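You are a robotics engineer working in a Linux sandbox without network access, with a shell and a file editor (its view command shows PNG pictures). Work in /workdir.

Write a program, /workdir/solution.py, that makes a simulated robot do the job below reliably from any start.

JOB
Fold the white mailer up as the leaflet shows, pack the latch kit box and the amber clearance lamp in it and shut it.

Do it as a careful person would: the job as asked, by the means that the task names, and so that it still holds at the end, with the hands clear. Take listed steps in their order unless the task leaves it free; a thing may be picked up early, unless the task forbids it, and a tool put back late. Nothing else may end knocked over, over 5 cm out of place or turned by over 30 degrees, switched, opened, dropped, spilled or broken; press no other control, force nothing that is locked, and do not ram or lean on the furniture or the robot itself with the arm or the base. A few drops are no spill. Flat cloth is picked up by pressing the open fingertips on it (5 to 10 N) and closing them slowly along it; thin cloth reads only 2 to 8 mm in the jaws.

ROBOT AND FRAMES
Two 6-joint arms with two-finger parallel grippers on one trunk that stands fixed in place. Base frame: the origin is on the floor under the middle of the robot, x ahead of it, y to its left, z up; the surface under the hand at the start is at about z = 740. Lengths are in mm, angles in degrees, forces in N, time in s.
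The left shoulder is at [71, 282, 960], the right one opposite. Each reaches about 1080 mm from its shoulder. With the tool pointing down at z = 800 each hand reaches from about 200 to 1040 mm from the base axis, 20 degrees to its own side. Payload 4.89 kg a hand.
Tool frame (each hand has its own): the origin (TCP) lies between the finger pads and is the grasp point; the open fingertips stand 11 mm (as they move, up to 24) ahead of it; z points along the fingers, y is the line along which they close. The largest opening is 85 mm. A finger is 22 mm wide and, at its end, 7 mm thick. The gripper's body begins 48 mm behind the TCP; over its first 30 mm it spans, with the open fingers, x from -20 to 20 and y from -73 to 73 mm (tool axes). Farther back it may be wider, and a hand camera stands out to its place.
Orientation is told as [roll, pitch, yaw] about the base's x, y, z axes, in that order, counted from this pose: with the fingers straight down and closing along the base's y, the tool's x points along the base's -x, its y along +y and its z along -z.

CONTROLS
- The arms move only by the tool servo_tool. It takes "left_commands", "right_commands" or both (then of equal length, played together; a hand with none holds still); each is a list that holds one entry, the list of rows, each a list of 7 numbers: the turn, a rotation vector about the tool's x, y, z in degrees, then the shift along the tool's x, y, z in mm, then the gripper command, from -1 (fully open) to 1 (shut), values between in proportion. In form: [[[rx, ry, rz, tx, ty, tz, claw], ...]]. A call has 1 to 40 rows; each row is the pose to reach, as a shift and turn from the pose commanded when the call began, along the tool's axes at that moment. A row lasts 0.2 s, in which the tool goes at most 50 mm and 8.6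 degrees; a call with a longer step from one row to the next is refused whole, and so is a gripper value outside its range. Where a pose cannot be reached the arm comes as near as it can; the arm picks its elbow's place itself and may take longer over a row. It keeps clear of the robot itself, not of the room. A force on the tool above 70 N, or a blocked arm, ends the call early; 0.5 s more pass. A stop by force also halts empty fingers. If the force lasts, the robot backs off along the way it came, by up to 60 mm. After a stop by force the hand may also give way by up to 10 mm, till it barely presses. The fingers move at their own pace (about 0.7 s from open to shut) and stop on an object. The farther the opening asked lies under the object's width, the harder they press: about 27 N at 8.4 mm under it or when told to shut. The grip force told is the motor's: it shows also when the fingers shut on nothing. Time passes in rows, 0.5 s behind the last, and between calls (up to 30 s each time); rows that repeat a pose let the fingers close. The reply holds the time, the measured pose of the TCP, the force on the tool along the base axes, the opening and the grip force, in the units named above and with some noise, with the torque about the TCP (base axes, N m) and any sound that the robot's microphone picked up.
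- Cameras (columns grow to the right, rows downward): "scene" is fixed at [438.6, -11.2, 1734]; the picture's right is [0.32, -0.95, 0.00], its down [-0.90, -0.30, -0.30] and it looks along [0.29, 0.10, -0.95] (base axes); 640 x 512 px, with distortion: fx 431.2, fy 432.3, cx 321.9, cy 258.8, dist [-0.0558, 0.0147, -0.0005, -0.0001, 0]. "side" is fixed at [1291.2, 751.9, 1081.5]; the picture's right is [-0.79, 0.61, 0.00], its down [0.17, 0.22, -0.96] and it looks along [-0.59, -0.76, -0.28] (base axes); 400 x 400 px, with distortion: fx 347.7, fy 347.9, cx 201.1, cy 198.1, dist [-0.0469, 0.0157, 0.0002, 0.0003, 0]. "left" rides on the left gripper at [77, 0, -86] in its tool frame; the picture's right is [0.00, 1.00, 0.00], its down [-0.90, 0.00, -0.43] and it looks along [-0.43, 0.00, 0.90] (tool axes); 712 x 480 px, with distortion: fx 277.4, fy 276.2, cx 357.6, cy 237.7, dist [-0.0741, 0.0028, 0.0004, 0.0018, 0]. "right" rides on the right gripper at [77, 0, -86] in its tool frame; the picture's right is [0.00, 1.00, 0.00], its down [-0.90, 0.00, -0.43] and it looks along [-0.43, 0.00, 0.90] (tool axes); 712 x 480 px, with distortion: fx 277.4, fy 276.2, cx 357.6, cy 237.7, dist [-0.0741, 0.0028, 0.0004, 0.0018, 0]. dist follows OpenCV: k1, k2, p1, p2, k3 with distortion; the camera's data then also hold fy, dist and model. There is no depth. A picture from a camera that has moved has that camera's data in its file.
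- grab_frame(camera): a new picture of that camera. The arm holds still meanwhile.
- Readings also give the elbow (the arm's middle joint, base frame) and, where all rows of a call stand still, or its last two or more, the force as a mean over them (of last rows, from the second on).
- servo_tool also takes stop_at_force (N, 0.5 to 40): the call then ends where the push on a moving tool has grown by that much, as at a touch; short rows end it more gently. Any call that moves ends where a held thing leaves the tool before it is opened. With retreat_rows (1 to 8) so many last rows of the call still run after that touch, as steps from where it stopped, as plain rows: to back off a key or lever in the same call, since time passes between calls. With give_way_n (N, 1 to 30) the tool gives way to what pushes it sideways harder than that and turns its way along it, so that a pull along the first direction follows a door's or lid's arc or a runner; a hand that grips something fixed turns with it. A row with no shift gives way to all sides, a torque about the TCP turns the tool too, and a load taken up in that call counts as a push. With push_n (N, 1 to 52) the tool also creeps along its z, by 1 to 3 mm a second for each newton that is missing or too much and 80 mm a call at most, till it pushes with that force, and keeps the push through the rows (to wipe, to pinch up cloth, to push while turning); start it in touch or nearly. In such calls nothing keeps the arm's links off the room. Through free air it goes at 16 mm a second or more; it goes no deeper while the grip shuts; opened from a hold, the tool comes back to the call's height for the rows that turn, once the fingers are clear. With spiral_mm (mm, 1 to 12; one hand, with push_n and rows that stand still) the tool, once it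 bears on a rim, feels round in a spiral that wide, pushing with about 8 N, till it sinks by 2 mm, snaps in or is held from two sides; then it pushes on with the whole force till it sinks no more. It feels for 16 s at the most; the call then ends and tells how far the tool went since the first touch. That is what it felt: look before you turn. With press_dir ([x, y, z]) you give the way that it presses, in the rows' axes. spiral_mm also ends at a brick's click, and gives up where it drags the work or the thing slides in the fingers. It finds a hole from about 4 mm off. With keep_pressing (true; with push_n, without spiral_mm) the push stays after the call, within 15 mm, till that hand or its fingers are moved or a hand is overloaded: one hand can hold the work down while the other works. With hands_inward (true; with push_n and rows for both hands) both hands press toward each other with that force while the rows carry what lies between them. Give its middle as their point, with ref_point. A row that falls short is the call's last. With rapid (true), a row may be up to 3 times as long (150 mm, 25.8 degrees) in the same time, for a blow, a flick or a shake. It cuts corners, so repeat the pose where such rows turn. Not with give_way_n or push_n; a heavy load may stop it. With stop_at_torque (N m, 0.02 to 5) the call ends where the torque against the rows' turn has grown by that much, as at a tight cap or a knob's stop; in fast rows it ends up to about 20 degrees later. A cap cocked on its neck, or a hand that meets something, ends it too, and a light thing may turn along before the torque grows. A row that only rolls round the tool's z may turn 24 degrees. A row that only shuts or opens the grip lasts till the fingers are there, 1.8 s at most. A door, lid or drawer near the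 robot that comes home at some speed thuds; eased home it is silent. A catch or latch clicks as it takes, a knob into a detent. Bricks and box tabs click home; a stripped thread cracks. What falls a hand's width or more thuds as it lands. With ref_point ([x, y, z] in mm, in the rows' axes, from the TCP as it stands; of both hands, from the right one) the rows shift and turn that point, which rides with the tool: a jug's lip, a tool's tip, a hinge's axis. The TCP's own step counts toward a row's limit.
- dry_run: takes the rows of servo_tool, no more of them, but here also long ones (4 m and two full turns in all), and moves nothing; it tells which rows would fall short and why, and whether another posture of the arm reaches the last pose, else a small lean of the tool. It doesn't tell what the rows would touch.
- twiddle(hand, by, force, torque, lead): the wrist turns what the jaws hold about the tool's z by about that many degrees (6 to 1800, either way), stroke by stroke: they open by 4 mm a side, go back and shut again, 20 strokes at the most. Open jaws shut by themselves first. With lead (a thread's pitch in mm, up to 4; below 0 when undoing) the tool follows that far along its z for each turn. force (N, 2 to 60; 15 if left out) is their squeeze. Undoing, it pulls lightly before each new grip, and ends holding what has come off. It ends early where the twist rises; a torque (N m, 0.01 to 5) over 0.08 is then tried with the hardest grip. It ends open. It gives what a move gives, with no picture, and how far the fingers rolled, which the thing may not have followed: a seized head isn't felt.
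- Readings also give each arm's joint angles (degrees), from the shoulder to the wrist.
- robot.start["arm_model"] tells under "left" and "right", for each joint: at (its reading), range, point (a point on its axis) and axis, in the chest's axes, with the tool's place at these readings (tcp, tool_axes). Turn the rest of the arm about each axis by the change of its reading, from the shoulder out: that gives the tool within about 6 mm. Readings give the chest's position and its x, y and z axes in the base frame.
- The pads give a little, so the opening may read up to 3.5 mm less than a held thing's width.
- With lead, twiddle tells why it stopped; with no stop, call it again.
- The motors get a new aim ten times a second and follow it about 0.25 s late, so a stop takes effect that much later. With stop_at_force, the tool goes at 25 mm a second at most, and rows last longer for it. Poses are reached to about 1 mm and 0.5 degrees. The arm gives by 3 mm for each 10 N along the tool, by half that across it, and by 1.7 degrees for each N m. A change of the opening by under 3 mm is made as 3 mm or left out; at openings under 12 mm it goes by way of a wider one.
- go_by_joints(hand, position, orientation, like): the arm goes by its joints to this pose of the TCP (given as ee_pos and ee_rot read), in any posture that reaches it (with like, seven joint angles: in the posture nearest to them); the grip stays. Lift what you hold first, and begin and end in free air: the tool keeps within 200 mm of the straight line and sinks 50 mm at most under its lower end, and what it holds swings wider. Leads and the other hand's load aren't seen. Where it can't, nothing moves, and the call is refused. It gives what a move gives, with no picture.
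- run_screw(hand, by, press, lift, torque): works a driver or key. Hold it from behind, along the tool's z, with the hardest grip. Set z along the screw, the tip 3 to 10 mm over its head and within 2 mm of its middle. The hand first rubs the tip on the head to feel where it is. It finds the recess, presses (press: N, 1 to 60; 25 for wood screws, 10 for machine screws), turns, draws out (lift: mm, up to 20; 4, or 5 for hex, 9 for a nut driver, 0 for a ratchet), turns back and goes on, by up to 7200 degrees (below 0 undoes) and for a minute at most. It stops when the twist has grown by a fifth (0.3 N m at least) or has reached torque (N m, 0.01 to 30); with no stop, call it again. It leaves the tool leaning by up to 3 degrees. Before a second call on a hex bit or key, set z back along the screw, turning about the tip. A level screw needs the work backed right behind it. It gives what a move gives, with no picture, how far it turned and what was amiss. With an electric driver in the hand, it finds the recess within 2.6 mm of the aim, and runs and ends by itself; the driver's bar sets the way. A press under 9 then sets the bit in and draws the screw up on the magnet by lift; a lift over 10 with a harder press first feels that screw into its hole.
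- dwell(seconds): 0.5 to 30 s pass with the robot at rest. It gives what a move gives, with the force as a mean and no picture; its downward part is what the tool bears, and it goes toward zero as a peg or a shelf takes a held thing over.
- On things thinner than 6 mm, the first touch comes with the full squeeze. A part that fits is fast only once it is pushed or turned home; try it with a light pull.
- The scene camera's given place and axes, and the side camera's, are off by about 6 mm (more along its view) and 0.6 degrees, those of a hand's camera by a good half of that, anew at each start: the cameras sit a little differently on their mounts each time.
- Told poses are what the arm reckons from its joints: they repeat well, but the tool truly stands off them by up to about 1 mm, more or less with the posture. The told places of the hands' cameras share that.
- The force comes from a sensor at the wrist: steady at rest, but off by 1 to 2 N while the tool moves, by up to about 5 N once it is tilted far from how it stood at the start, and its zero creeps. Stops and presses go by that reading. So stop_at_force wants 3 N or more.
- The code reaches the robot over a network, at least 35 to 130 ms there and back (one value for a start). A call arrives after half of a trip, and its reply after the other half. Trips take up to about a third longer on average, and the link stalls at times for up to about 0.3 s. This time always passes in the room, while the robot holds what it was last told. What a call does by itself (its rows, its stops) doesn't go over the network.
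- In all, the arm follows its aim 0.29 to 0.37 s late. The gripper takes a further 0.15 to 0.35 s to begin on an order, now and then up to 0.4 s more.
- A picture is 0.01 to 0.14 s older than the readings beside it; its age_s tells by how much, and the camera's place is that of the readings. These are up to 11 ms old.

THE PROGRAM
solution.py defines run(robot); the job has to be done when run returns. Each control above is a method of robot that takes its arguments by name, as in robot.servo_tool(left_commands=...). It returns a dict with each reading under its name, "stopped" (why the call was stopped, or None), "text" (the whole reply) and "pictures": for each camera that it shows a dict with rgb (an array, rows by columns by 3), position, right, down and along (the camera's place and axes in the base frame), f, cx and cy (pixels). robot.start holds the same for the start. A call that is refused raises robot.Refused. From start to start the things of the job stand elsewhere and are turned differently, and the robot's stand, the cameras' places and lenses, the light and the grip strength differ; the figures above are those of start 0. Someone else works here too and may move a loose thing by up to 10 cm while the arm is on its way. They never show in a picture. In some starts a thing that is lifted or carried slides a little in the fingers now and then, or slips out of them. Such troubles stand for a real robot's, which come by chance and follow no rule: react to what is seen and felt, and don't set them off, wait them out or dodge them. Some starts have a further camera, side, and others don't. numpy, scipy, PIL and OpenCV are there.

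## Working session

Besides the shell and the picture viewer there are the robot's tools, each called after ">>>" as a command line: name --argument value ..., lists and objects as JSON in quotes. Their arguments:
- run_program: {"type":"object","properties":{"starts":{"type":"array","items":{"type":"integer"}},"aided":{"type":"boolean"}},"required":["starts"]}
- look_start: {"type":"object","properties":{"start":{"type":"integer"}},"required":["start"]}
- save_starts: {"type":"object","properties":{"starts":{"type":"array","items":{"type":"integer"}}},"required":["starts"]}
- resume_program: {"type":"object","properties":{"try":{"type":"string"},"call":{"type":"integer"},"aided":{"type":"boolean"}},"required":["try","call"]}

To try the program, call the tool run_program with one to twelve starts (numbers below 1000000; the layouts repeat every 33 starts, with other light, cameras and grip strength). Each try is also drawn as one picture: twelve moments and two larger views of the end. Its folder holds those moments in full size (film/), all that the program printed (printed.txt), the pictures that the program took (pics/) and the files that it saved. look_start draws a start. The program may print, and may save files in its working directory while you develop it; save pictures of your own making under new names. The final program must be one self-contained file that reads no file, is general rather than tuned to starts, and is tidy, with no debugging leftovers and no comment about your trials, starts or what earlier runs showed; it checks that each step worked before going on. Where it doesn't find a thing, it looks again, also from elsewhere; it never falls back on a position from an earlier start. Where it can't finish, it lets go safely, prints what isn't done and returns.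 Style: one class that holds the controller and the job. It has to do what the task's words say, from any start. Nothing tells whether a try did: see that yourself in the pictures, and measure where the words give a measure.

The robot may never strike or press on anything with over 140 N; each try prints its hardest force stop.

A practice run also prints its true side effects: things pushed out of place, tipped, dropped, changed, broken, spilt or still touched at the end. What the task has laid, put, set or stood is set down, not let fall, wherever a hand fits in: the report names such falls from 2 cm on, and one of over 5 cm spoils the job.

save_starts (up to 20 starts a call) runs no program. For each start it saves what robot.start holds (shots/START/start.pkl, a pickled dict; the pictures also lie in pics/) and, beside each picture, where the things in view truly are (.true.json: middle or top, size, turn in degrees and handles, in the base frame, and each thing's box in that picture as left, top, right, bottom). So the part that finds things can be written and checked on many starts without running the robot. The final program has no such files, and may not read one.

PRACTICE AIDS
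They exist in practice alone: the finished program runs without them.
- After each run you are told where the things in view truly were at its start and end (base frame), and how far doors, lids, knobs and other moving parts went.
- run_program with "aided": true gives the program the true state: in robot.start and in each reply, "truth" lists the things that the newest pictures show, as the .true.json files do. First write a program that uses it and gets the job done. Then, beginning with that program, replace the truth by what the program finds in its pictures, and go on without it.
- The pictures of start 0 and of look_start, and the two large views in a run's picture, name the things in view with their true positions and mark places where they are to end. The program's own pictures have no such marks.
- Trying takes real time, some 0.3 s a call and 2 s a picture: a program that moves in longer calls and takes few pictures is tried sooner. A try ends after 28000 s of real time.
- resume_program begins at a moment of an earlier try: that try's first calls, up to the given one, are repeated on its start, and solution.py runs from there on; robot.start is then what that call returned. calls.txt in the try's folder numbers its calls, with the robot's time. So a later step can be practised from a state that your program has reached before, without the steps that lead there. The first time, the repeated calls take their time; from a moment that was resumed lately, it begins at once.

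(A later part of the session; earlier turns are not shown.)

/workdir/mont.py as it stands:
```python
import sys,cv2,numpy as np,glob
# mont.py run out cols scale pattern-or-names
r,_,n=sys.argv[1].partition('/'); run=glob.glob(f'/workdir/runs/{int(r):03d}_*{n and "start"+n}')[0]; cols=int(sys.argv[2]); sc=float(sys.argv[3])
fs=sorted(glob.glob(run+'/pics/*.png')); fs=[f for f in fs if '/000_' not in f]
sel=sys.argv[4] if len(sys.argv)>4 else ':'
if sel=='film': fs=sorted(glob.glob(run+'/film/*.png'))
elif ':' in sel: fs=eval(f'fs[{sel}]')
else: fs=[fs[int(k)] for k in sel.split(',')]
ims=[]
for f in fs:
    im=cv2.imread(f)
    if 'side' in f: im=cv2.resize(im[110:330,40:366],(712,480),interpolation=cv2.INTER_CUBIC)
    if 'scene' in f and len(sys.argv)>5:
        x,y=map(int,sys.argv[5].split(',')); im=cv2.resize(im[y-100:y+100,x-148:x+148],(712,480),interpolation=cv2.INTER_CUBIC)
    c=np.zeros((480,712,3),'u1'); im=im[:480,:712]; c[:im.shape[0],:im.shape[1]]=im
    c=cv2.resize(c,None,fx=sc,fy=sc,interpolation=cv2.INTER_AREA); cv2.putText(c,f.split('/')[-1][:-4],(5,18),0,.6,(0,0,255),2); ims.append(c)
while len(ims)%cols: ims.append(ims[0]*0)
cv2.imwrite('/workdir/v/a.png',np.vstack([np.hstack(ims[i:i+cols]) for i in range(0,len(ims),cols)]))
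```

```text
truly, at the start (base frame, mm): white mailer middle [738.0, 49.0, 741.0], turned -154.0 degrees; latch kit box middle [977.0, 331.0, 749.0], turned -115.0 degrees; white mailer inside top [740.0, 46.0, 743.0], turned -154.0 degrees; amber clearance lamp middle [537.0, -142.0, 749.0], turned -135.0 degrees; white mailer right inner wall middle [564.0, -37.0, 741.0], turned to 0.0 degrees (shut 90.0, open 0.0); white mailer right wall top middle [594.0, -21.0, 741.0], turned to 0.0 degrees (shut 90.0, open 0.0); white mailer right back ear middle [673.0, -76.0, 741.0], turned to 0.0 degrees (shut 90.0, open 0.0); white mailer right outer wall middle [626.0, -6.0, 741.0], turned to -0.0 degrees (shut 90.0, open 0.0); white mailer right lid wing middle [719.0, -149.0, 741.0], turned to 0.0 degrees (shut 90.0, open 0.0); white mailer right front ear middle [599.0, 74.0, 741.0], turned to -0.0 degrees (shut 90.0, open 0.0); brown bullet plug middle [656.0, -372.0, 746.0], turned 45.0 degrees; brown bullet plug middle [634.0, -395.0, 746.0], turned 45.0 degrees; green bullet plug middle [617.0, -411.0, 746.0], turned 45.0 degrees; white mailer back wall middle [776.0, -27.0, 741.0], turned to -0.0 degrees (shut 90.0, open 0.0); green bullet plug middle [595.0, -434.0, 746.0], turned 45.0 degrees; white mailer lid middle [813.0, -103.0, 741.0], turned to -0.0 degrees (shut 90.0, open 0.0)
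truly, at the end (base frame, mm): white mailer middle [673.0, 5.0, 741.0], turned -107.0 degrees; latch kit box middle [690.0, 43.0, 752.0], turned 169.0 degrees; white mailer inside top [677.0, 4.0, 743.0], turned -107.0 degrees; amber clearance lamp middle [670.0, -19.0, 752.0], turned 163.0 degrees; green bullet plug middle [595.0, -434.0, 746.0], turned 45.0 degrees; green bullet plug middle [617.0, -411.0, 746.0], turned 45.0 degrees; brown bullet plug middle [634.0, -395.0, 746.0], turned 45.0 degrees; brown bullet plug middle [656.0, -372.0, 746.0], turned 45.0 degrees; green test lead middle [696.0, -512.0, 742.0]; white mailer right wall top middle [647.0, -81.0, 804.0], turned to 93.3 degrees (shut 90.0, open 0.0); brown test lead middle [734.0, -473.0, 742.0]
truly, parts that move: white mailer right inner wall turns from 90 (shut) to 0 (open) degrees: 0 at the start, 0 to 100.1 on the way, 86 at the end; white mailer right wall top turns from 90 (shut) to 0 (open) degrees: 0 at the start, 0 to 99.3 on the way, 93.3 at the end; white mailer right back ear turns from 90 (shut) to 0 (open) degrees: 0 at the start, -46.7 to 149.2 on the way, 89.5 at the end; white mailer right outer wall turns from 90 (shut) to 0 (open) degrees: -0 at the start, -0 to 90.4 on the way, 89.6 at the end; white mailer right lid wing turns from 90 (shut) to 0 (open) degrees: 0 at the start, -0.2 to 160.7 on the way, 94.8 at the end; white mailer right front ear turns from 90 (shut) to 0 (open) degrees: -0 at the start, -38 to 147.1 on the way, 89.5 at the end; white mailer back wall turns from 90 (shut) to 0 (open) degrees: -0 at the start, -0 to 153.1 on the way, 91 at the end; white mailer lid turns from 90 (shut) to 0 (open) degrees: -0 at the start, -23.5 to 91.5 on the way, 91.4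 at the end
The mailer is folded, packed and shut.

start 7173: the program ran to its end; ended at 1103 s after 609 calls; force stops 0; side effects: none; picture: runs/112_start7173/film.png
truly, at the start (base frame, mm): white mailer middle [772.0, 226.0, 741.0], turned -150.0 degrees; latch kit box middle [985.0, 411.0, 749.0], turned -145.0 degrees; white mailer inside top [774.0, 223.0, 743.0], turned -150.0 degrees; amber clearance lamp middle [537.0, -71.0, 749.0], turned -135.0 degrees; white mailer right lid wing middle [768.0, 26.0, 741.0], turned to 0.0 degrees (shut 90.0, open 0.0); white mailer right inner wall middle [605.0, 128.0, 741.0], turned to 0.0 degrees (shut 90.0, open 0.0); white mailer right back ear middle [717.0, 96.0, 741.0], turned to 0.0 degrees (shut 90.0, open 0.0); white mailer right wall top middle [634.0, 145.0, 741.0], turned to 0.0 degrees (shut 90.0, open 0.0); brown bullet plug middle [656.0, -301.0, 746.0], turned 45.0 degrees; white mailer right outer wall middle [665.0, 163.0, 741.0], turned to -0.0 degrees (shut 90.0, open 0.0); brown bullet plug middle [634.0, -324.0, 746.0], turned 45.0 degrees; green bullet plug middle [617.0, -340.0, 746.0], turned 45.0 degrees; green bullet plug middle [595.0, -363.0, 746.0], turned 45.0 degrees; white mailer lid middle [858.0, 80.0, 741.0], turned to -0.0 degrees (shut 90.0, open 0.0); white mailer tuck flap middle [899.0, 11.0, 741.0], turned to -0.0 degrees (shut 90.0, open 0.0); white mailer back wall middle [816.0, 152.0, 741.0], turned to -0.0 degrees (shut 90.0, open 0.0)
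truly, at the end (base frame, mm): white mailer middle [642.0, 32.0, 741.0], turned -106.0 degrees; latch kit box middle [656.0, 70.0, 752.0], turned 162.0 degrees; white mailer inside top [646.0, 31.0, 743.0], turned -106.0 degrees; amber clearance lamp middle [640.0, 8.0, 752.0], turned 163.0 degrees; green bullet plug middle [595.0, -363.0, 746.0], turned 45.0 degrees; green bullet plug middle [617.0, -340.0, 746.0], turned 45.0 degrees; brown bullet plug middle [634.0, -324.0, 746.0], turned 45.0 degrees; brown bullet plug middle [656.0, -301.0, 746.0], turned 45.0 degrees; green test lead middle [696.0, -441.0, 742.0]; brown test lead middle [734.0, -402.0, 742.0]; white mailer right wall top middle [616.0, -54.0, 804.0], turned to 92.8 degrees (shut 90.0, open 0.0)
truly, parts that move: white mailer right lid wing turns from 90 (shut) to 0 (open) degrees: 0 at the start, 0 to 158.3 on the way, 94 at the end; white mailer right inner wall turns from 90 (shut) to 0 (open) degrees: 0 at the start, 0 to 104.8 on the way, 86.6 at the end; white mailer right back ear turns from 90 (shut) to 0 (open) degrees: 0 at the start, -46.7 to 145.7 on the way, 89.5 at the end; white mailer right wall top turns from 90 (shut) to 0 (open) degrees: 0 at the start, -0.1 to 98.9 on the way, 92.8 at the end; white mailer right outer wall turns from 90 (shut) to 0 (open) degrees: -0 at the start, -0 to 90.4 on the way, 89.6 at the end; white mailer lid turns from 90 (shut) to 0 (open) degrees: -0 at the start, -23 to 91.5 on the way, 91.4 at the end; white mailer tuck flap turns from 90 (shut) to 0 (open) degrees: -0 at the start, -0 to 118.5 on the way, 88.1 at the end; white mailer back wall turns from 90 (shut) to 0 (open) degrees: -0 at the start, -0.1 to 153.1 on the way, 91 at the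 end
The mailer is folded, packed and shut.

start 7209: the program ran to its end; ended at 1282 s after 691 calls; force stops 2, the hardest at 70 N; side effects: none; picture: runs/112_start7209/film.png
truly, at the start (base frame, mm): white mailer middle [687.0, 87.0, 741.0], turned -149.0 degrees; latch kit box middle [980.0, 306.0, 749.0], turned -155.0 degrees; white mailer inside top [689.0, 83.0, 743.0], turned -149.0 degrees; amber clearance lamp middle [518.0, -124.0, 749.0], turned -149.0 degrees; white mailer left front ear middle [740.0, 218.0, 741.0], turned to -0.0 degrees (shut 90.0, open 0.0); white mailer front wall middle [642.0, 160.0, 741.0], turned to 0.0 degrees (shut 90.0, open 0.0); white mailer right lid wing middle [685.0, -113.0, 741.0], turned to 0.0 degrees (shut 90.0, open 0.0); white mailer left outer wall middle [793.0, 152.0, 741.0], turned to -0.0 degrees (shut 90.0, open 0.0); white mailer left wall top middle [823.0, 170.0, 741.0], turned to 0.0 degrees (shut 90.0, open 0.0); brown bullet plug middle [656.0, -372.0, 746.0], turned 45.0 degrees; white mailer left inner wall middle [852.0, 188.0, 741.0], turned to 0.0 degrees (shut 90.0, open 0.0); white mailer right back ear middle [633.0, -44.0, 741.0], turned to 0.0 degrees (shut 90.0, open 0.0); white mailer right front ear middle [546.0, 99.0, 741.0], turned to -0.0 degrees (shut 90.0, open 0.0); brown bullet plug middle [634.0, -395.0, 746.0], turned 45.0 degrees; green bullet plug middle [617.0, -411.0, 746.0], turned 45.0 degrees; green bullet plug middle [595.0, -434.0, 746.0], turned 45.0 degrees
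truly, at the end (base frame, mm): white mailer middle [686.0, 29.0, 741.0], turned -104.0 degrees; latch kit box middle [698.0, 67.0, 752.0], turned 167.0 degrees; white mailer inside top [690.0, 28.0, 743.0], turned -104.0 degrees; amber clearance lamp middle [684.0, 6.0, 752.0], turned 167.0 degrees; green bullet plug middle [595.0, -434.0, 746.0], turned 45.0 degrees; green bullet plug middle [617.0, -411.0, 746.0], turned 45.0 degrees; brown bullet plug middle [634.0, -395.0, 746.0], turned 45.0 degrees; brown bullet plug middle [656.0, -372.0, 746.0], turned 45.0 degrees; green test lead middle [696.0, -512.0, 742.0]; brown test lead middle [734.0, -473.0, 742.0]
truly, parts that move: white mailer left front ear turns from 90 (shut) to 0 (open) degrees: -0 at the start, -33.8 to 146.2 on the way, 89.5 at the end; white mailer front wall turns from 90 (shut) to 0 (open) degrees: 0 at the start, 0 to 150 on the way, 89.4 at the end; white mailer right lid wing turns from 90 (shut) to 0 (open) degrees: 0 at the start, -0.2 to 161.9 on the way, 95.7 at the end; white mailer left outer wall turns from 90 (shut) to 0 (open) degrees: -0 at the start, -0.1 to 90.4 on the way, 89.6 at the end; white mailer left wall top turns from 90 (shut) to 0 (open) degrees: 0 at the start, -0.6 to 98.2 on the way, 93.2 at the end; white mailer left inner wall turns from 90 (shut) to 0 (open) degrees: 0 at the start, 0 to 109.5 on the way, 86.1 at the end; white mailer right back ear turns from 90 (shut) to 0 (open) degrees: 0 at the start, -48.3 to 149 on the way, 89.5 at the end; white mailer right front ear turns from 90 (shut) to 0 (open) degrees: -0 at the start, -33.8 to 145.7 on the way, 89.5 at the end
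Trouble: stopped in row 7 (left hand): the force on the tool passed its limit at 70 N (the readings are from after the stop); the commanded pose is now the measured one
Trouble: stopped in row 7 (left hand): the force on the tool passed its limit at 70 N (the readings are from after the stop); the commanded pose is now the measured one
The mailer is folded, packed and shut.

start 7245: the program ran to its end; ended at 1170 s after 599 calls; force stops 0; side effects: none; picture: runs/112_start7245/film.png
truly, at the start (base frame, mm): white mailer middle [733.0, 120.0, 741.0], turned -138.0 degrees; latch kit box middle [980.0, 383.0, 749.0], turned -102.0 degrees; white mailer inside top [736.0, 117.0, 743.0], turned -138.0 degrees; amber clearance lamp middle [537.0, -71.0, 749.0], turned -135.0 degrees; white mailer right inner wall middle [590.0, -11.0, 741.0], turned to 0.0 degrees (shut 90.0, open 0.0); white mailer right wall top middle [616.0, 12.0, 741.0], turned to 0.0 degrees (shut 90.0, open 0.0); white mailer right outer wall middle [641.0, 36.0, 741.0], turned to -0.0 degrees (shut 90.0, open 0.0); brown bullet plug middle [656.0, -301.0, 746.0], turned 45.0 degrees; white mailer right back ear middle [706.0, -19.0, 741.0], turned to 0.0 degrees (shut 90.0, open 0.0); brown bullet plug middle [634.0, -324.0, 746.0], turned 45.0 degrees; green bullet plug middle [617.0, -340.0, 746.0], turned 45.0 degrees; green bullet plug middle [595.0, -363.0, 746.0], turned 45.0 degrees; white mailer right lid wing middle [770.0, -76.0, 741.0], turned to 0.0 degrees (shut 90.0, open 0.0); white mailer right front ear middle [593.0, 105.0, 741.0], turned to -0.0 degrees (shut 90.0, open 0.0); white mailer left front ear middle [761.0, 259.0, 741.0], turned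 to -0.0 degrees (shut 90.0, open 0.0); white mailer front wall middle [676.0, 183.0, 741.0], turned to 0.0 degrees (shut 90.0, open 0.0)
truly, at the end (base frame, mm): white mailer middle [637.0, 10.0, 741.0], turned -104.0 degrees; latch kit box middle [649.0, 46.0, 752.0], turned 165.0 degrees; white mailer inside top [641.0, 9.0, 743.0], turned -104.0 degrees; amber clearance lamp middle [636.0, -14.0, 752.0], turned 166.0 degrees; green bullet plug middle [595.0, -363.0, 746.0], turned 45.0 degrees; green bullet plug middle [617.0, -340.0, 746.0], turned 45.0 degrees; brown bullet plug middle [634.0, -324.0, 746.0], turned 45.0 degrees; brown bullet plug middle [656.0, -301.0, 746.0], turned 45.0 degrees; green test lead middle [696.0, -441.0, 742.0]; white mailer right wall top middle [615.0, -77.0, 804.0], turned to 92.8 degrees (shut 90.0, open 0.0); brown test lead middle [734.0, -402.0, 742.0]; white mailer right front ear middle [586.0, -69.0, 772.0], turned to 89.5 degrees (shut 90.0, open 0.0); white mailer right outer wall middle [614.0, -80.0, 773.0], turned to 89.6 degrees (shut 90.0, open 0.0)
truly, parts that move: white mailer right inner wall turns from 90 (shut) to 0 (open) degrees: 0 at the start, 0 to 104.1 on the way, 86.6 at the end; white mailer right wall top turns from 90 (shut) to 0 (open) degrees: 0 at the start, 0 to 99.1 on the way, 92.8 at the end; white mailer right outer wall turns from 90 (shut) to 0 (open) degrees: -0 at the start, -0 to 90.4 on the way, 89.6 at the end; white mailer right back ear turns from 90 (shut) to 0 (open) degrees: 0 at the start, -47.9 to 146.4 on the way, 89.5 at the end; white mailer right lid wing turns from 90 (shut) to 0 (open) degrees: 0 at the start, 0 to 157.2 on the way, 92.9 at the end; white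 mailer right front ear turns from 90 (shut) to 0 (open) degrees: -0 at the start, -34.2 to 145.4 on the way, 89.5 at the end; white mailer left front ear turns from 90 (shut) to 0 (open) degrees: -0 at the start, -34.2 to 146.7 on the way, 89.5 at the end; white mailer front wall turns from 90 (shut) to 0 (open) degrees: 0 at the start, 0 to 150.1 on the way, 89.3 at the end
The mailer is folded, packed and shut.

start 7281: the program ran to its end; ended at 1105 s after 613 calls; force stops 0; side effects: none; picture: runs/112_start7281/film.png
truly, at the start (base frame, mm): white mailer middle [761.0, 198.0, 741.0], turned -116.0 degrees; latch kit box middle [989.0, 316.0, 749.0], turned -115.0 degrees; white mailer inside top [764.0, 196.0, 743.0], turned -116.0 degrees; amber clearance lamp middle [538.0, -92.0, 749.0], turned -157.0 degrees; white mailer front wall middle [684.0, 235.0, 741.0], turned to 0.0 degrees (shut 90.0, open 0.0); white mailer right front ear middle [635.0, 133.0, 741.0], turned to -0.0 degrees (shut 90.0, open 0.0); white mailer left front ear middle [736.0, 337.0, 741.0], turned to -0.0 degrees (shut 90.0, open 0.0); white mailer right inner wall middle [675.0, 24.0, 741.0], turned to 0.0 degrees (shut 90.0, open 0.0); white mailer right wall top middle [690.0, 54.0, 741.0], turned to 0.0 degrees (shut 90.0, open 0.0); brown bullet plug middle [656.0, -372.0, 746.0], turned 45.0 degrees; white mailer right outer wall middle [705.0, 85.0, 741.0], turned to -0.0 degrees (shut 90.0, open 0.0); brown bullet plug middle [634.0, -395.0, 746.0], turned 45.0 degrees; white mailer left outer wall middle [816.0, 310.0, 741.0], turned to -0.0 degrees (shut 90.0, open 0.0); green bullet plug middle [617.0, -411.0, 746.0], turned 45.0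 degrees; white mailer left wall top middle [832.0, 341.0, 741.0], turned to 0.0 degrees (shut 90.0, open 0.0); white mailer right back ear middle [786.0, 58.0, 741.0], turned to 0.0 degrees (shut 90.0, open 0.0)
truly, at the end (base frame, mm): white mailer middle [665.0, -1.0, 741.0], turned -103.0 degrees; latch kit box middle [678.0, 38.0, 752.0], turned 169.0 degrees; white mailer inside top [669.0, -2.0, 743.0], turned -103.0 degrees; amber clearance lamp middle [664.0, -26.0, 752.0], turned 167.0 degrees; green bullet plug middle [595.0, -434.0, 746.0], turned 45.0 degrees; green bullet plug middle [617.0, -411.0, 746.0], turned 45.0 degrees; brown bullet plug middle [634.0, -395.0, 746.0], turned 45.0 degrees; brown bullet plug middle [656.0, -372.0, 746.0], turned 45.0 degrees; green test lead middle [696.0, -512.0, 742.0]; white mailer right wall top middle [644.0, -89.0, 804.0], turned to 93.0 degrees (shut 90.0, open 0.0); white mailer right front ear middle [615.0, -82.0, 772.0], turned to 89.5 degrees (shut 90.0, open 0.0); brown test lead middle [734.0, -473.0, 742.0]
truly, parts that move: white mailer front wall turns from 90 (shut) to 0 (open) degrees: 0 at the start, 0 to 150.6 on the way, 89.4 at the end; white mailer right front ear turns from 90 (shut) to 0 (open) degrees: -0 at the start, -36.1 to 146.6 on the way, 89.5 at the end; white mailer left front ear turns from 90 (shut) to 0 (open) degrees: -0 at the start, -36.1 to 146.6 on the way, 89.5 at the end; white mailer right inner wall turns from 90 (shut) to 0 (open) degrees: 0 at the start, 0 to 109.8 on the way, 86.3 at the end; white mailer right wall top turns from 90 (shut) to 0 (open) degrees: 0 at the start, -0.1 to 98.8 on the way, 93 at the end; white mailer right outer wall turns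 from 90 (shut) to 0 (open) degrees: -0 at the start, -0 to 90.4 on the way, 89.6 at the end; white mailer left outer wall turns from 90 (shut) to 0 (open) degrees: -0 at the start, -0.1 to 90.4 on the way, 89.6 at the end; white mailer left wall top turns from 90 (shut) to 0 (open) degrees: 0 at the start, -0.6 to 98.3 on the way, 93.3 at the end
The mailer is folded, packed and shut.

start 7317: the program ran to its end; ended at 1097 s after 602 calls; force stops 0; side effects: none; picture: runs/112_start7317/film.png
truly, at the start (base frame, mm): white mailer middle [776.0, 228.0, 741.0], turned -137.0 degrees; latch kit box middle [1020.0, 395.0, 749.0], turned -154.0 degrees; white mailer inside top [779.0, 225.0, 743.0], turned -137.0 degrees; amber clearance lamp middle [533.0, -29.0, 749.0], turned -141.0 degrees; white mailer right front ear middle [635.0, 212.0, 741.0], turned to -0.0 degrees (shut 90.0, open 0.0); white mailer front wall middle [718.0, 290.0, 741.0], turned to 0.0 degrees (shut 90.0, open 0.0); white mailer right inner wall middle [634.0, 96.0, 741.0], turned to 0.0 degrees (shut 90.0, open 0.0); white mailer right wall top middle [659.0, 119.0, 741.0], turned to 0.0 degrees (shut 90.0, open 0.0); brown bullet plug middle [692.0, -266.0, 746.0], turned 45.0 degrees; brown bullet plug middle [669.0, -289.0, 746.0], turned 45.0 degrees; green bullet plug middle [653.0, -305.0, 746.0], turned 45.0 degrees; white mailer right outer wall middle [684.0, 143.0, 741.0], turned to -0.0 degrees (shut 90.0, open 0.0); green bullet plug middle [630.0, -327.0, 746.0], turned 45.0 degrees; white mailer right back ear middle [750.0, 89.0, 741.0], turned to 0.0 degrees (shut 90.0, open 0.0); white mailer left front ear middle [802.0, 367.0, 741.0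], turned to -0.0 degrees (shut 90.0, open 0.0); white mailer right lid wing middle [814.0, 32.0, 741.0], turned to 0.0 degrees (shut 90.0, open 0.0)
truly, at the end (base frame, mm): white mailer middle [655.0, 18.0, 741.0], turned -106.0 degrees; latch kit box middle [671.0, 56.0, 752.0], turned 171.0 degrees; white mailer inside top [659.0, 17.0, 743.0], turned -106.0 degrees; amber clearance lamp middle [651.0, -7.0, 752.0], turned 164.0 degrees; green bullet plug middle [630.0, -327.0, 746.0], turned 45.0 degrees; green bullet plug middle [653.0, -305.0, 746.0], turned 45.0 degrees; brown bullet plug middle [669.0, -289.0, 746.0], turned 45.0 degrees; brown bullet plug middle [692.0, -266.0, 746.0], turned 45.0 degrees; green test lead middle [731.0, -406.0, 742.0]; white mailer right wall top middle [630.0, -69.0, 804.0], turned to 92.6 degrees (shut 90.0, open 0.0)
truly, parts that move: white mailer right front ear turns from 90 (shut) to 0 (open) degrees: -0 at the start, -30 to 146.5 on the way, 89.5 at the end; white mailer front wall turns from 90 (shut) to 0 (open) degrees: 0 at the start, 0 to 149.1 on the way, 89.4 at the end; white mailer right inner wall turns from 90 (shut) to 0 (open) degrees: 0 at the start, 0 to 103.3 on the way, 86.7 at the end; white mailer right wall top turns from 90 (shut) to 0 (open) degrees: 0 at the start, 0 to 98.3 on the way, 92.6 at the end; white mailer right outer wall turns from 90 (shut) to 0 (open) degrees: -0 at the start, -0 to 90.4 on the way, 89.6 at the end; white mailer right back ear turns from 90 (shut) to 0 (open) degrees: 0 at the start, -49.5 to 148.3 on the way, 89.5 at the end; white mailer left front ear turns from 90 (shut) to 0 (open) degrees: -0 at the start, -30 to 145.4 on the way, 89.5 at the end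; white mailer right lid wing turns from 90 (shut) to 0 (open) degrees: 0 at the start, 0 to 158.8 on the way, 93.5 at the end
The mailer is folded, packed and shut.

start 7353: the program ran to its end; ended at 1111 s after 599 calls; force stops 0; side effects: none; picture: runs/112_start7353/film.png
truly, at the start (base frame, mm): white mailer middle [737.0, 161.0, 741.0], turned -163.0 degrees; latch kit box middle [951.0, 308.0, 749.0], turned -173.0 degrees; white mailer inside top [738.0, 158.0, 743.0], turned -163.0 degrees; amber clearance lamp middle [523.0, -105.0, 749.0], turned -136.0 degrees; white mailer right lid wing middle [687.0, -32.0, 741.0], turned to 0.0 degrees (shut 90.0, open 0.0); white mailer right front ear middle [604.0, 208.0, 741.0], turned to -0.0 degrees (shut 90.0, open 0.0); white mailer right back ear middle [653.0, 48.0, 741.0], turned to 0.0 degrees (shut 90.0, open 0.0); white mailer right inner wall middle [552.0, 104.0, 741.0], turned to 0.0 degrees (shut 90.0, open 0.0); white mailer right wall top middle [584.0, 114.0, 741.0], turned to 0.0 degrees (shut 90.0, open 0.0); white mailer front wall middle [712.0, 243.0, 741.0], turned to 0.0 degrees (shut 90.0, open 0.0); white mailer right outer wall middle [618.0, 125.0, 741.0], turned to -0.0 degrees (shut 90.0, open 0.0); white mailer lid middle [787.0, -1.0, 741.0], turned to -0.0 degrees (shut 90.0, open 0.0); white mailer tuck flap middle [811.0, -77.0, 741.0], turned to -0.0 degrees (shut 90.0, open 0.0); white mailer back wall middle [762.0, 80.0, 741.0], turned to -0.0 degrees (shut 90.0, open 0.0); white mailer left front ear middle [821.0, 275.0, 741.0], turned to -0.0 degrees (shut 90.0, open 0.0)
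truly, at the end (base frame, mm): white mailer middle [666.0, 10.0, 741.0], turned -106.0 degrees; latch kit box middle [680.0, 45.0, 752.0], turned 164.0 degrees; white mailer inside top [670.0, 9.0, 743.0], turned -106.0 degrees; amber clearance lamp middle [664.0, -13.0, 752.0], turned 164.0 degrees; green bullet plug middle [595.0, -434.0, 746.0], turned 45.0 degrees; green bullet plug middle [617.0, -411.0, 746.0], turned 45.0 degrees; brown bullet plug middle [634.0, -395.0, 746.0], turned 45.0 degrees; brown bullet plug middle [656.0, -372.0, 746.0], turned 45.0 degrees; green test lead middle [696.0, -512.0, 742.0]; white mailer right wall top middle [641.0, -76.0, 804.0], turned to 92.8 degrees (shut 90.0, open 0.0); brown test lead middle [734.0, -473.0, 742.0]
truly, parts that move: white mailer right lid wing turns from 90 (shut) to 0 (open) degrees: 0 at the start, -0.1 to 159.4 on the way, 93.6 at the end; white mailer right front ear turns from 90 (shut) to 0 (open) degrees: -0 at the start, -31.6 to 145.5 on the way, 89.5 at the end; white mailer right back ear turns from 90 (shut) to 0 (open) degrees: 0 at the start, -45.7 to 148 on the way, 89.5 at the end; white mailer right inner wall turns from 90 (shut) to 0 (open) degrees: 0 at the start, 0 to 107 on the way, 86.6 at the end; white mailer right wall top turns from 90 (shut) to 0 (open) degrees: 0 at the start, 0 to 99.3 on the way, 92.8 at the end; white mailer front wall turns from 90 (shut) to 0 (open) degrees: 0 at the start, 0 to 149.5 on the way, 89.4 at the end; white mailer right outer wall turns from 90 (shut) to 0 (open) degrees: -0 at the start, -0 to 90.4 on the way, 89.6 at the end; white mailer lid turns from 90 (shut) to 0 (open) degrees: -0 at the start, -23 to 91.5 on the way, 91.4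 at the end
The mailer is folded, packed and shut.

start 7389: the program ran to its end; ended at 1195 s after 634 calls; force stops 0; side effects: none; picture: runs/112_start7389/film.png
truly, at the start (base frame, mm): white mailer middle [808.0, 211.0, 741.0], turned -170.0 degrees; latch kit box middle [1088.0, 366.0, 749.0], turned -167.0 degrees; white mailer inside top [809.0, 207.0, 743.0], turned -170.0 degrees; amber clearance lamp middle [590.0, -59.0, 749.0], turned -127.0 degrees; white mailer right front ear middle [681.0, 273.0, 741.0], turned to -0.0 degrees (shut 90.0, open 0.0); white mailer front wall middle [793.0, 294.0, 741.0], turned to 0.0 degrees (shut 90.0, open 0.0); white mailer right outer wall middle [685.0, 188.0, 741.0], turned to -0.0 degrees (shut 90.0, open 0.0); white mailer right wall top middle [651.0, 182.0, 741.0], turned to 0.0 degrees (shut 90.0, open 0.0); white mailer right inner wall middle [617.0, 176.0, 741.0], turned to 0.0 degrees (shut 90.0, open 0.0); white mailer left front ear middle [905.0, 314.0, 741.0], turned to -0.0 degrees (shut 90.0, open 0.0); brown bullet plug middle [727.0, -301.0, 746.0], turned 45.0 degrees; brown bullet plug middle [704.0, -324.0, 746.0], turned 45.0 degrees; white mailer right lid wing middle [735.0, 25.0, 741.0], turned to 0.0 degrees (shut 90.0, open 0.0); green bullet plug middle [688.0, -340.0, 746.0], turned 45.0 degrees; green bullet plug middle [665.0, -363.0, 746.0], turned 45.0 degrees; white mailer right back ear middle [711.0, 108.0, 741.0], turned to 0.0 degrees (shut 90.0, open 0.0)
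truly, at the end (base frame, mm): white mailer middle [657.0, 1.0, 741.0], turned -106.0 degrees; latch kit box middle [673.0, 39.0, 752.0], turned 173.0 degrees; white mailer inside top [661.0, 0.0, 743.0], turned -106.0 degrees; amber clearance lamp middle [655.0, -24.0, 752.0], turned 164.0 degrees; green bullet plug middle [665.0, -363.0, 746.0], turned 45.0 degrees; green bullet plug middle [688.0, -340.0, 746.0], turned 45.0 degrees; brown bullet plug middle [704.0, -324.0, 746.0], turned 45.0 degrees; white mailer right wall top middle [633.0, -86.0, 804.0], turned to 92.6 degrees (shut 90.0, open 0.0); brown bullet plug middle [727.0, -301.0, 746.0], turned 45.0 degrees; white mailer right front ear middle [603.0, -77.0, 772.0], turned to 89.5 degrees (shut 90.0, open 0.0); white mailer right outer wall middle [632.0, -89.0, 773.0], turned to 89.6 degrees (shut 90.0, open 0.0)
truly, parts that move: white mailer right front ear turns from 90 (shut) to 0 (open) degrees: -0 at the start, -32.5 to 143.9 on the way, 89.5 at the end; white mailer front wall turns from 90 (shut) to 0 (open) degrees: 0 at the start, 0 to 149.7 on the way, 89.4 at the end; white mailer right outer wall turns from 90 (shut) to 0 (open) degrees: -0 at the start, -0 to 90.4 on the way, 89.6 at the end; white mailer right wall top turns from 90 (shut) to 0 (open) degrees: 0 at the start, 0 to 98.4 on the way, 92.6 at the end; white mailer right inner wall turns from 90 (shut) to 0 (open) degrees: 0 at the start, 0 to 108.2 on the way, 86.7 at the end; white mailer left front ear turns from 90 (shut) to 0 (open) degrees: -0 at the start, -32.5 to 148.4 on the way, 89.5 at the end; white mailer right lid wing turns from 90 (shut) to 0 (open) degrees: 0 at the start, 0 to 159.3 on the way, 94.4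 at the end; white mailer right back ear turns from 90 (shut) to 0 (open) degrees: 0 at the start, -41.7 to 146.9 on the way, 89.5 at the end
The mailer is folded, packed and shut.

start 7393: the program ran to its end; ended at 1133 s after 606 calls; force stops 0; side effects: none; picture: runs/112_start7393/film.png
truly, at the start (base frame, mm): white mailer middle [785.0, 111.0, 741.0], turned -161.0 degrees; latch kit box middle [954.0, 309.0, 749.0], turned -145.0 degrees; white mailer inside top [786.0, 107.0, 743.0], turned -161.0 degrees; amber clearance lamp middle [488.0, -145.0, 749.0], turned -152.0 degrees; white mailer front wall middle [757.0, 191.0, 741.0], turned to 0.0 degrees (shut 90.0, open 0.0); white mailer right front ear middle [650.0, 154.0, 741.0], turned to -0.0 degrees (shut 90.0, open 0.0); white mailer left front ear middle [866.0, 227.0, 741.0], turned to -0.0 degrees (shut 90.0, open 0.0); white mailer right lid wing middle [739.0, -84.0, 741.0], turned to 0.0 degrees (shut 90.0, open 0.0); brown bullet plug middle [656.0, -372.0, 746.0], turned 45.0 degrees; white mailer right inner wall middle [601.0, 49.0, 741.0], turned to 0.0 degrees (shut 90.0, open 0.0); brown bullet plug middle [634.0, -395.0, 746.0], turned 45.0 degrees; white mailer right back ear middle [703.0, -5.0, 741.0], turned to 0.0 degrees (shut 90.0, open 0.0); green bullet plug middle [617.0, -411.0, 746.0], turned 45.0 degrees; white mailer right wall top middle [633.0, 60.0, 741.0], turned to 0.0 degrees (shut 90.0, open 0.0); white mailer right outer wall middle [666.0, 71.0, 741.0], turned to -0.0 degrees (shut 90.0, open 0.0); green bullet plug middle [595.0, -434.0, 746.0], turned 45.0 degrees
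truly, at the end (base frame, mm): white mailer middle [665.0, 5.0, 741.0], turned -109.0 degrees; latch kit box middle [681.0, 44.0, 752.0], turned 162.0 degrees; white mailer inside top [669.0, 4.0, 743.0], turned -109.0 degrees; amber clearance lamp middle [660.0, -17.0, 752.0], turned 161.0 degrees; green bullet plug middle [595.0, -434.0, 746.0], turned 45.0 degrees; green bullet plug middle [617.0, -411.0, 746.0], turned 45.0 degrees; brown bullet plug middle [634.0, -395.0, 746.0], turned 45.0 degrees; brown bullet plug middle [656.0, -372.0, 746.0], turned 45.0 degrees; green test lead middle [696.0, -512.0, 742.0]; white mailer right wall top middle [636.0, -80.0, 804.0], turned to 92.7 degrees (shut 90.0, open 0.0); brown test lead middle [734.0, -473.0, 742.0]; white mailer right front ear middle [607.0, -70.0, 772.0], turned to 89.5 degrees (shut 90.0, open 0.0)
truly, parts that move: white mailer front wall turns from 90 (shut) to 0 (open) degrees: 0 at the start, 0 to 150.6 on the way, 89.4 at the end; white mailer right front ear turns from 90 (shut) to 0 (open) degrees: -0 at the start, -36.1 to 144.2 on the way, 89.5 at the end; white mailer left front ear turns from 90 (shut) to 0 (open) degrees: -0 at the start, -36.1 to 146.7 on the way, 89.5 at the end; white mailer right lid wing turns from 90 (shut) to 0 (open) degrees: 0 at the start, -0.2 to 159.4 on the way, 94.1 at the end; white mailer right inner wall turns from 90 (shut) to 0 (open) degrees: 0 at the start, 0 to 110.1 on the way, 86.6 at the end; white mailer right back ear turns from 90 (shut) to 0 (open) degrees: 0 at the start, -48 to 148.5 on the way, 89.5 at the end; white mailer right wall top turns from 90 (shut) to 0 (open) degrees: 0 at the start, 0 to 98.4 on the way, 92.7 at the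 end; white mailer right outer wall turns from 90 (shut) to 0 (open) degrees: -0 at the start, -0 to 90.4 on the way, 89.6 at the end
The mailer is folded, packed and shut.
```

```bash
cd /workdir && cat > ends.py <<'E'
import sys,glob,cv2,numpy as np,json
ims=[]
for d in sorted(glob.glob(f'runs/{int(sys.argv[1]):03d}_*')):
    fs=sorted(glob.glob(d+'/pics/*_left.png')); a=cv2.imread(fs[-1])
    f=cv2.imread(sorted(glob.glob(d+'/film/*.png'))[-1]) 
    film=cv2.imread(d+'/film.png'); b=film[600:1000,60:580]
    im=np.hstack([cv2.resize(b,(312,240),interpolation=cv2.INTER_AREA),cv2.resize(a[20:400,156:556],(252,240),interpolation=cv2.INTER_AREA)])
    cv2.putText(im,d.split('start')[1],(5,18),0,.6,(0,0,255),2); ims.append(im)
while len(ims)%3: ims.append(ims[0]*0)
cv2.imwrite('v/a.png',np.vstack([np.hstack(ims[i:i+3]) for i in range(0,len(ims),3)]))
E
python3 ends.py 112; ls runs/112_start7029; ls runs/112_start7029/film; grep -n -i "stop\|left the\|thud" runs/112_start7029/calls.txt | head; head -3 runs/112_start7029/calls.txt
```

```text
calls.txt
film
film.png
pics
printed.txt
solution.py
00_0s.png
01_76s.png
02_257s.png
03_413s.png
04_529s.png
05_706s.png
06_745s.png
07_797s.png
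08_858s.png
09_910s.png
10_1043s.png
11_1105s.png
1 2.7 s servo_tool
2 2.8 s grab_frame
3 6.2 s servo_tool
```

View /workdir/v/a.png

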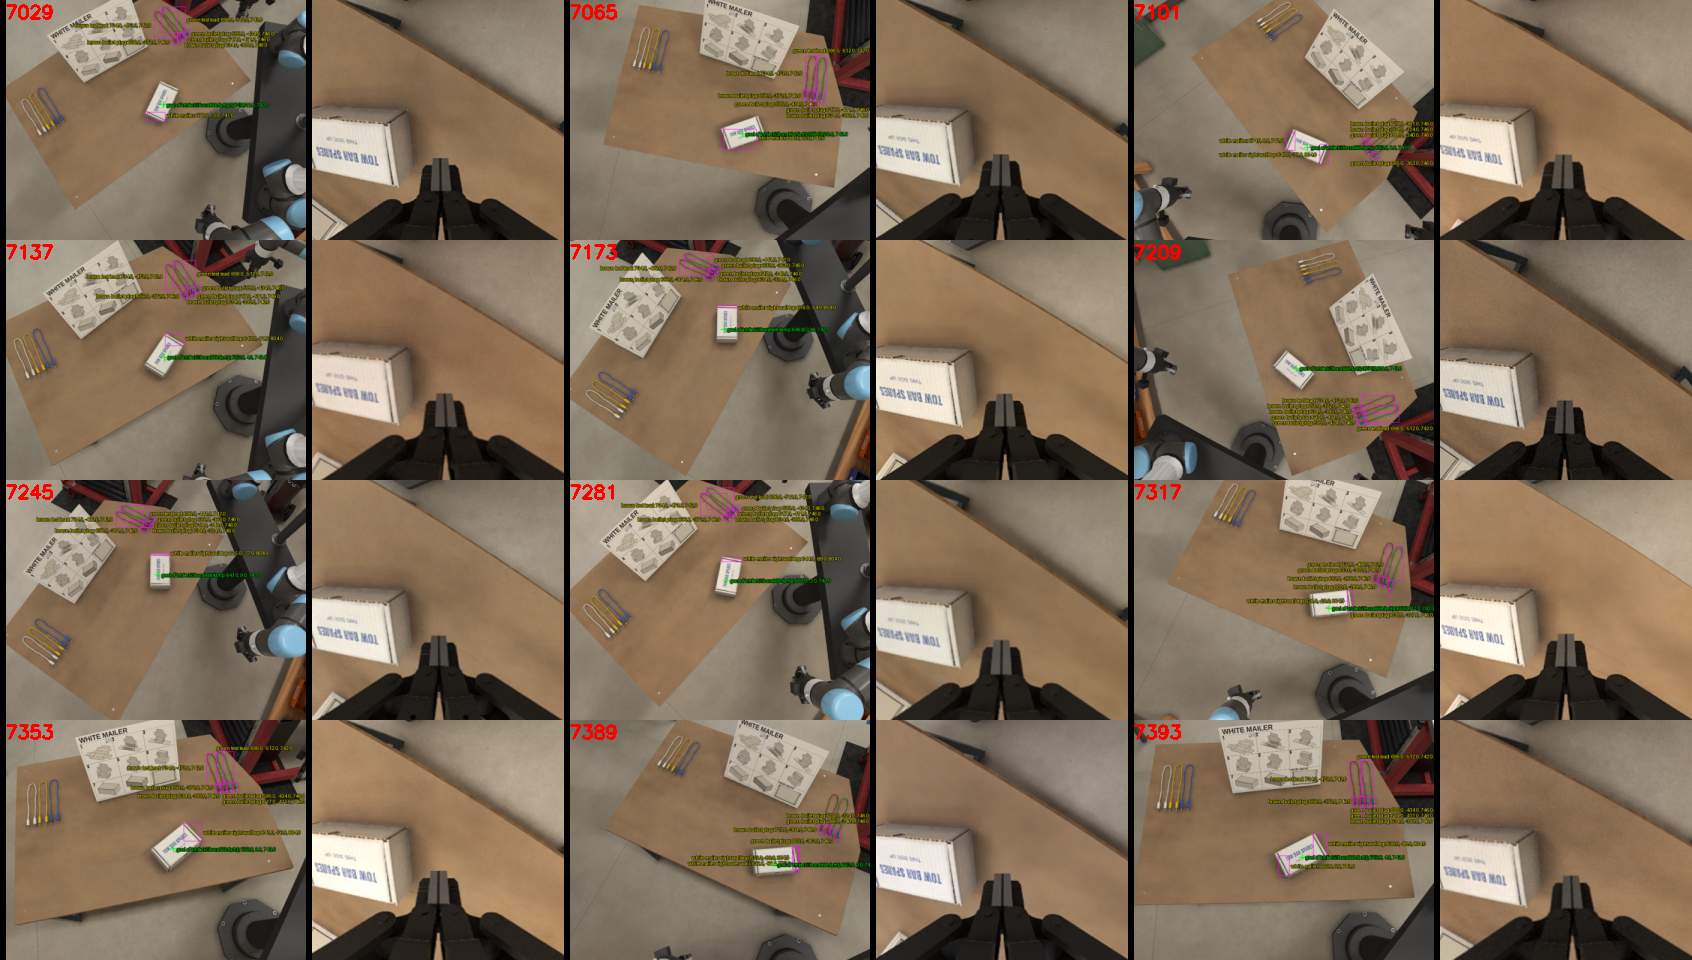

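```bash
cd /workdir && for s in 7029 7065; do echo "## $s"; python3 - $s <<'E'
import sys,glob,re
d=glob.glob(f'runs/112_start{sys.argv[1]}')[0]
calls=[l.split() for l in open(d+'/calls.txt')]
print([ (c[0],c[1]) for c in calls if c[3]=='dry_run'])
fs=sorted(glob.glob(d+'/pics/*.png')); fs=[f for f in fs if '/000_' not in f]
g=[c for c in calls if c[3]=='grab_frame']
print(len(fs),len(g))
dr=[float(c[1]) for c in calls if c[3]=='dry_run']
print(' '.join(f"{i}:{f.split('/')[-1][:-4]}@{float(c[1]):.0f}" for i,(f,c) in enumerate(zip(fs,g)) if dr[2]-15<float(c[1])<dr[-1]+30))
E
done
```

```text
## 7029
[('9', '10.1'), ('12', '13.1'), ('387', '714.2'), ('390', '717.8'), ('397', '729.4'), ('400', '733.0'), ('417', '751.9'), ('420', '754.5'), ('475', '832.0'), ('478', '835.0'), ('610', '1096.7'), ('613', '1100.6')]
179 179
106:412_left@706 107:413_right@706 108:414_scene@706 109:415_left@707 110:416_right@707 111:417_scene@707 112:420_scene@713 113:424_left@718 114:439_scene@740 115:442_left@745 116:443_right@745 117:444_scene@745 118:446_left@747 119:447_right@747 120:448_scene@747 121:450_scene@750 122:454_left@754 123:461_left@763 124:462_right@763 125:463_scene@763 126:470_left@776 127:471_right@776 128:472_scene@776 129:475_left@783 130:476_right@783 131:477_scene@783 132:487_left@797 133:488_right@797 134:489_scene@797 135:504_left@828 136:505_right@828 137:506_scene@828 138:508_scene@831 139:512_right@835 140:519_left@844 141:520_right@845 142:521_scene@845 143:528_left@858 144:529_right@858 145:530_scene@858 146:533_left@866 147:534_right@866 148:535_scene@866 149:543_left@877 150:544_right@877 151:545_scene@877 152:551_left@898 153:552_right@898 154:553_scene@898 155:557_left@909 156:558_right@909 157:559_scene@910 158:569_left@923 159:570_right@923 160:571_scene@923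 161:577_left@944 162:578_right@945 163:579_scene@945 164:589_left@982 165:590_right@982 166:591_scene@982 167:599_left@1012 168:600_right@1012 169:601_scene@1012 170:606_left@1027 171:607_right@1027 172:608_scene@1028 173:618_left@1043 174:619_right@1043 175:620_scene@1043 176:641_left@1093 177:642_right@1093 178:643_scene@1094
## 7065
[('9', '10.1'), ('12', '13.1'), ('440', '800.1'), ('443', '803.3'), ('450', '813.5'), ('453', '816.9'), ('470', '836.0'), ('473', '838.9'), ('478', '846.1'), ('481', '849.5'), ('498', '868.0'), ('501', '870.8'), ('554', '946.6'), ('557', '949.7'), ('690', '1206.7'), ('693', '1210.6')]
195 195
113:466_left@790 114:467_right@790 115:468_scene@790 116:469_left@791 117:470_right@791 118:471_scene@791 119:474_scene@798 120:478_left@803 121:493_scene@825 122:496_left@830 123:497_right@830 124:498_scene@830 125:500_left@832 126:501_right@832 127:502_scene@832 128:504_scene@835 129:508_left@839 130:521_scene@857 131:524_left@862 132:525_right@862 133:526_scene@862 134:528_left@864 135:529_right@864 136:530_scene@864 137:532_scene@867 138:536_left@871 139:543_left@880 140:544_right@880 141:545_scene@880 142:552_left@893 143:553_right@893 144:554_scene@893 145:557_left@900 146:558_right@900 147:559_scene@900 148:568_left@912 149:569_right@912 150:570_scene@912 151:584_left@942 152:585_right@942 153:586_scene@942 154:588_scene@945 155:592_right@950 156:599_left@959 157:600_right@959 158:601_scene@959 159:608_left@972 160:609_right@972 161:610_scene@972 162:613_left@979 163:614_right@979 164:615_scene@979 165:624_left@991 166:625_right@991 167:626_scene@991 168:632_left@1012 169:633_right@1012 170:634_scene@1012 171:638_left@1024 172:639_right@1025 173:640_scene@1025 174:651_left@1039 175:652_right@1039 176:653_scene@1039 177:659_left@1060 178:660_right@1060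 179:661_scene@1060 180:671_left@1096 181:672_right@1096 182:673_scene@1096 183:681_left@1125 184:682_right@1125 185:683_scene@1125 186:688_left@1142 187:689_right@1142 188:690_scene@1142 189:699_left@1154 190:700_right@1154 191:701_scene@1154 192:722_left@1204 193:723_right@1204 194:724_scene@1204
```

```bash
cd /workdir && python3 mont.py 112/7029 4 0.5 113,114,122,129 && cp v/a.png v/b.png && python3 mont.py 112/7065 4 0.5 120,121,129,130,138,139,145,162 && python3 -c "
import cv2,numpy as np
cv2.imwrite('v/a.png',np.vstack([cv2.imread('v/b.png'),cv2.imread('v/a.png')]))"
```

```text
(no output)
```

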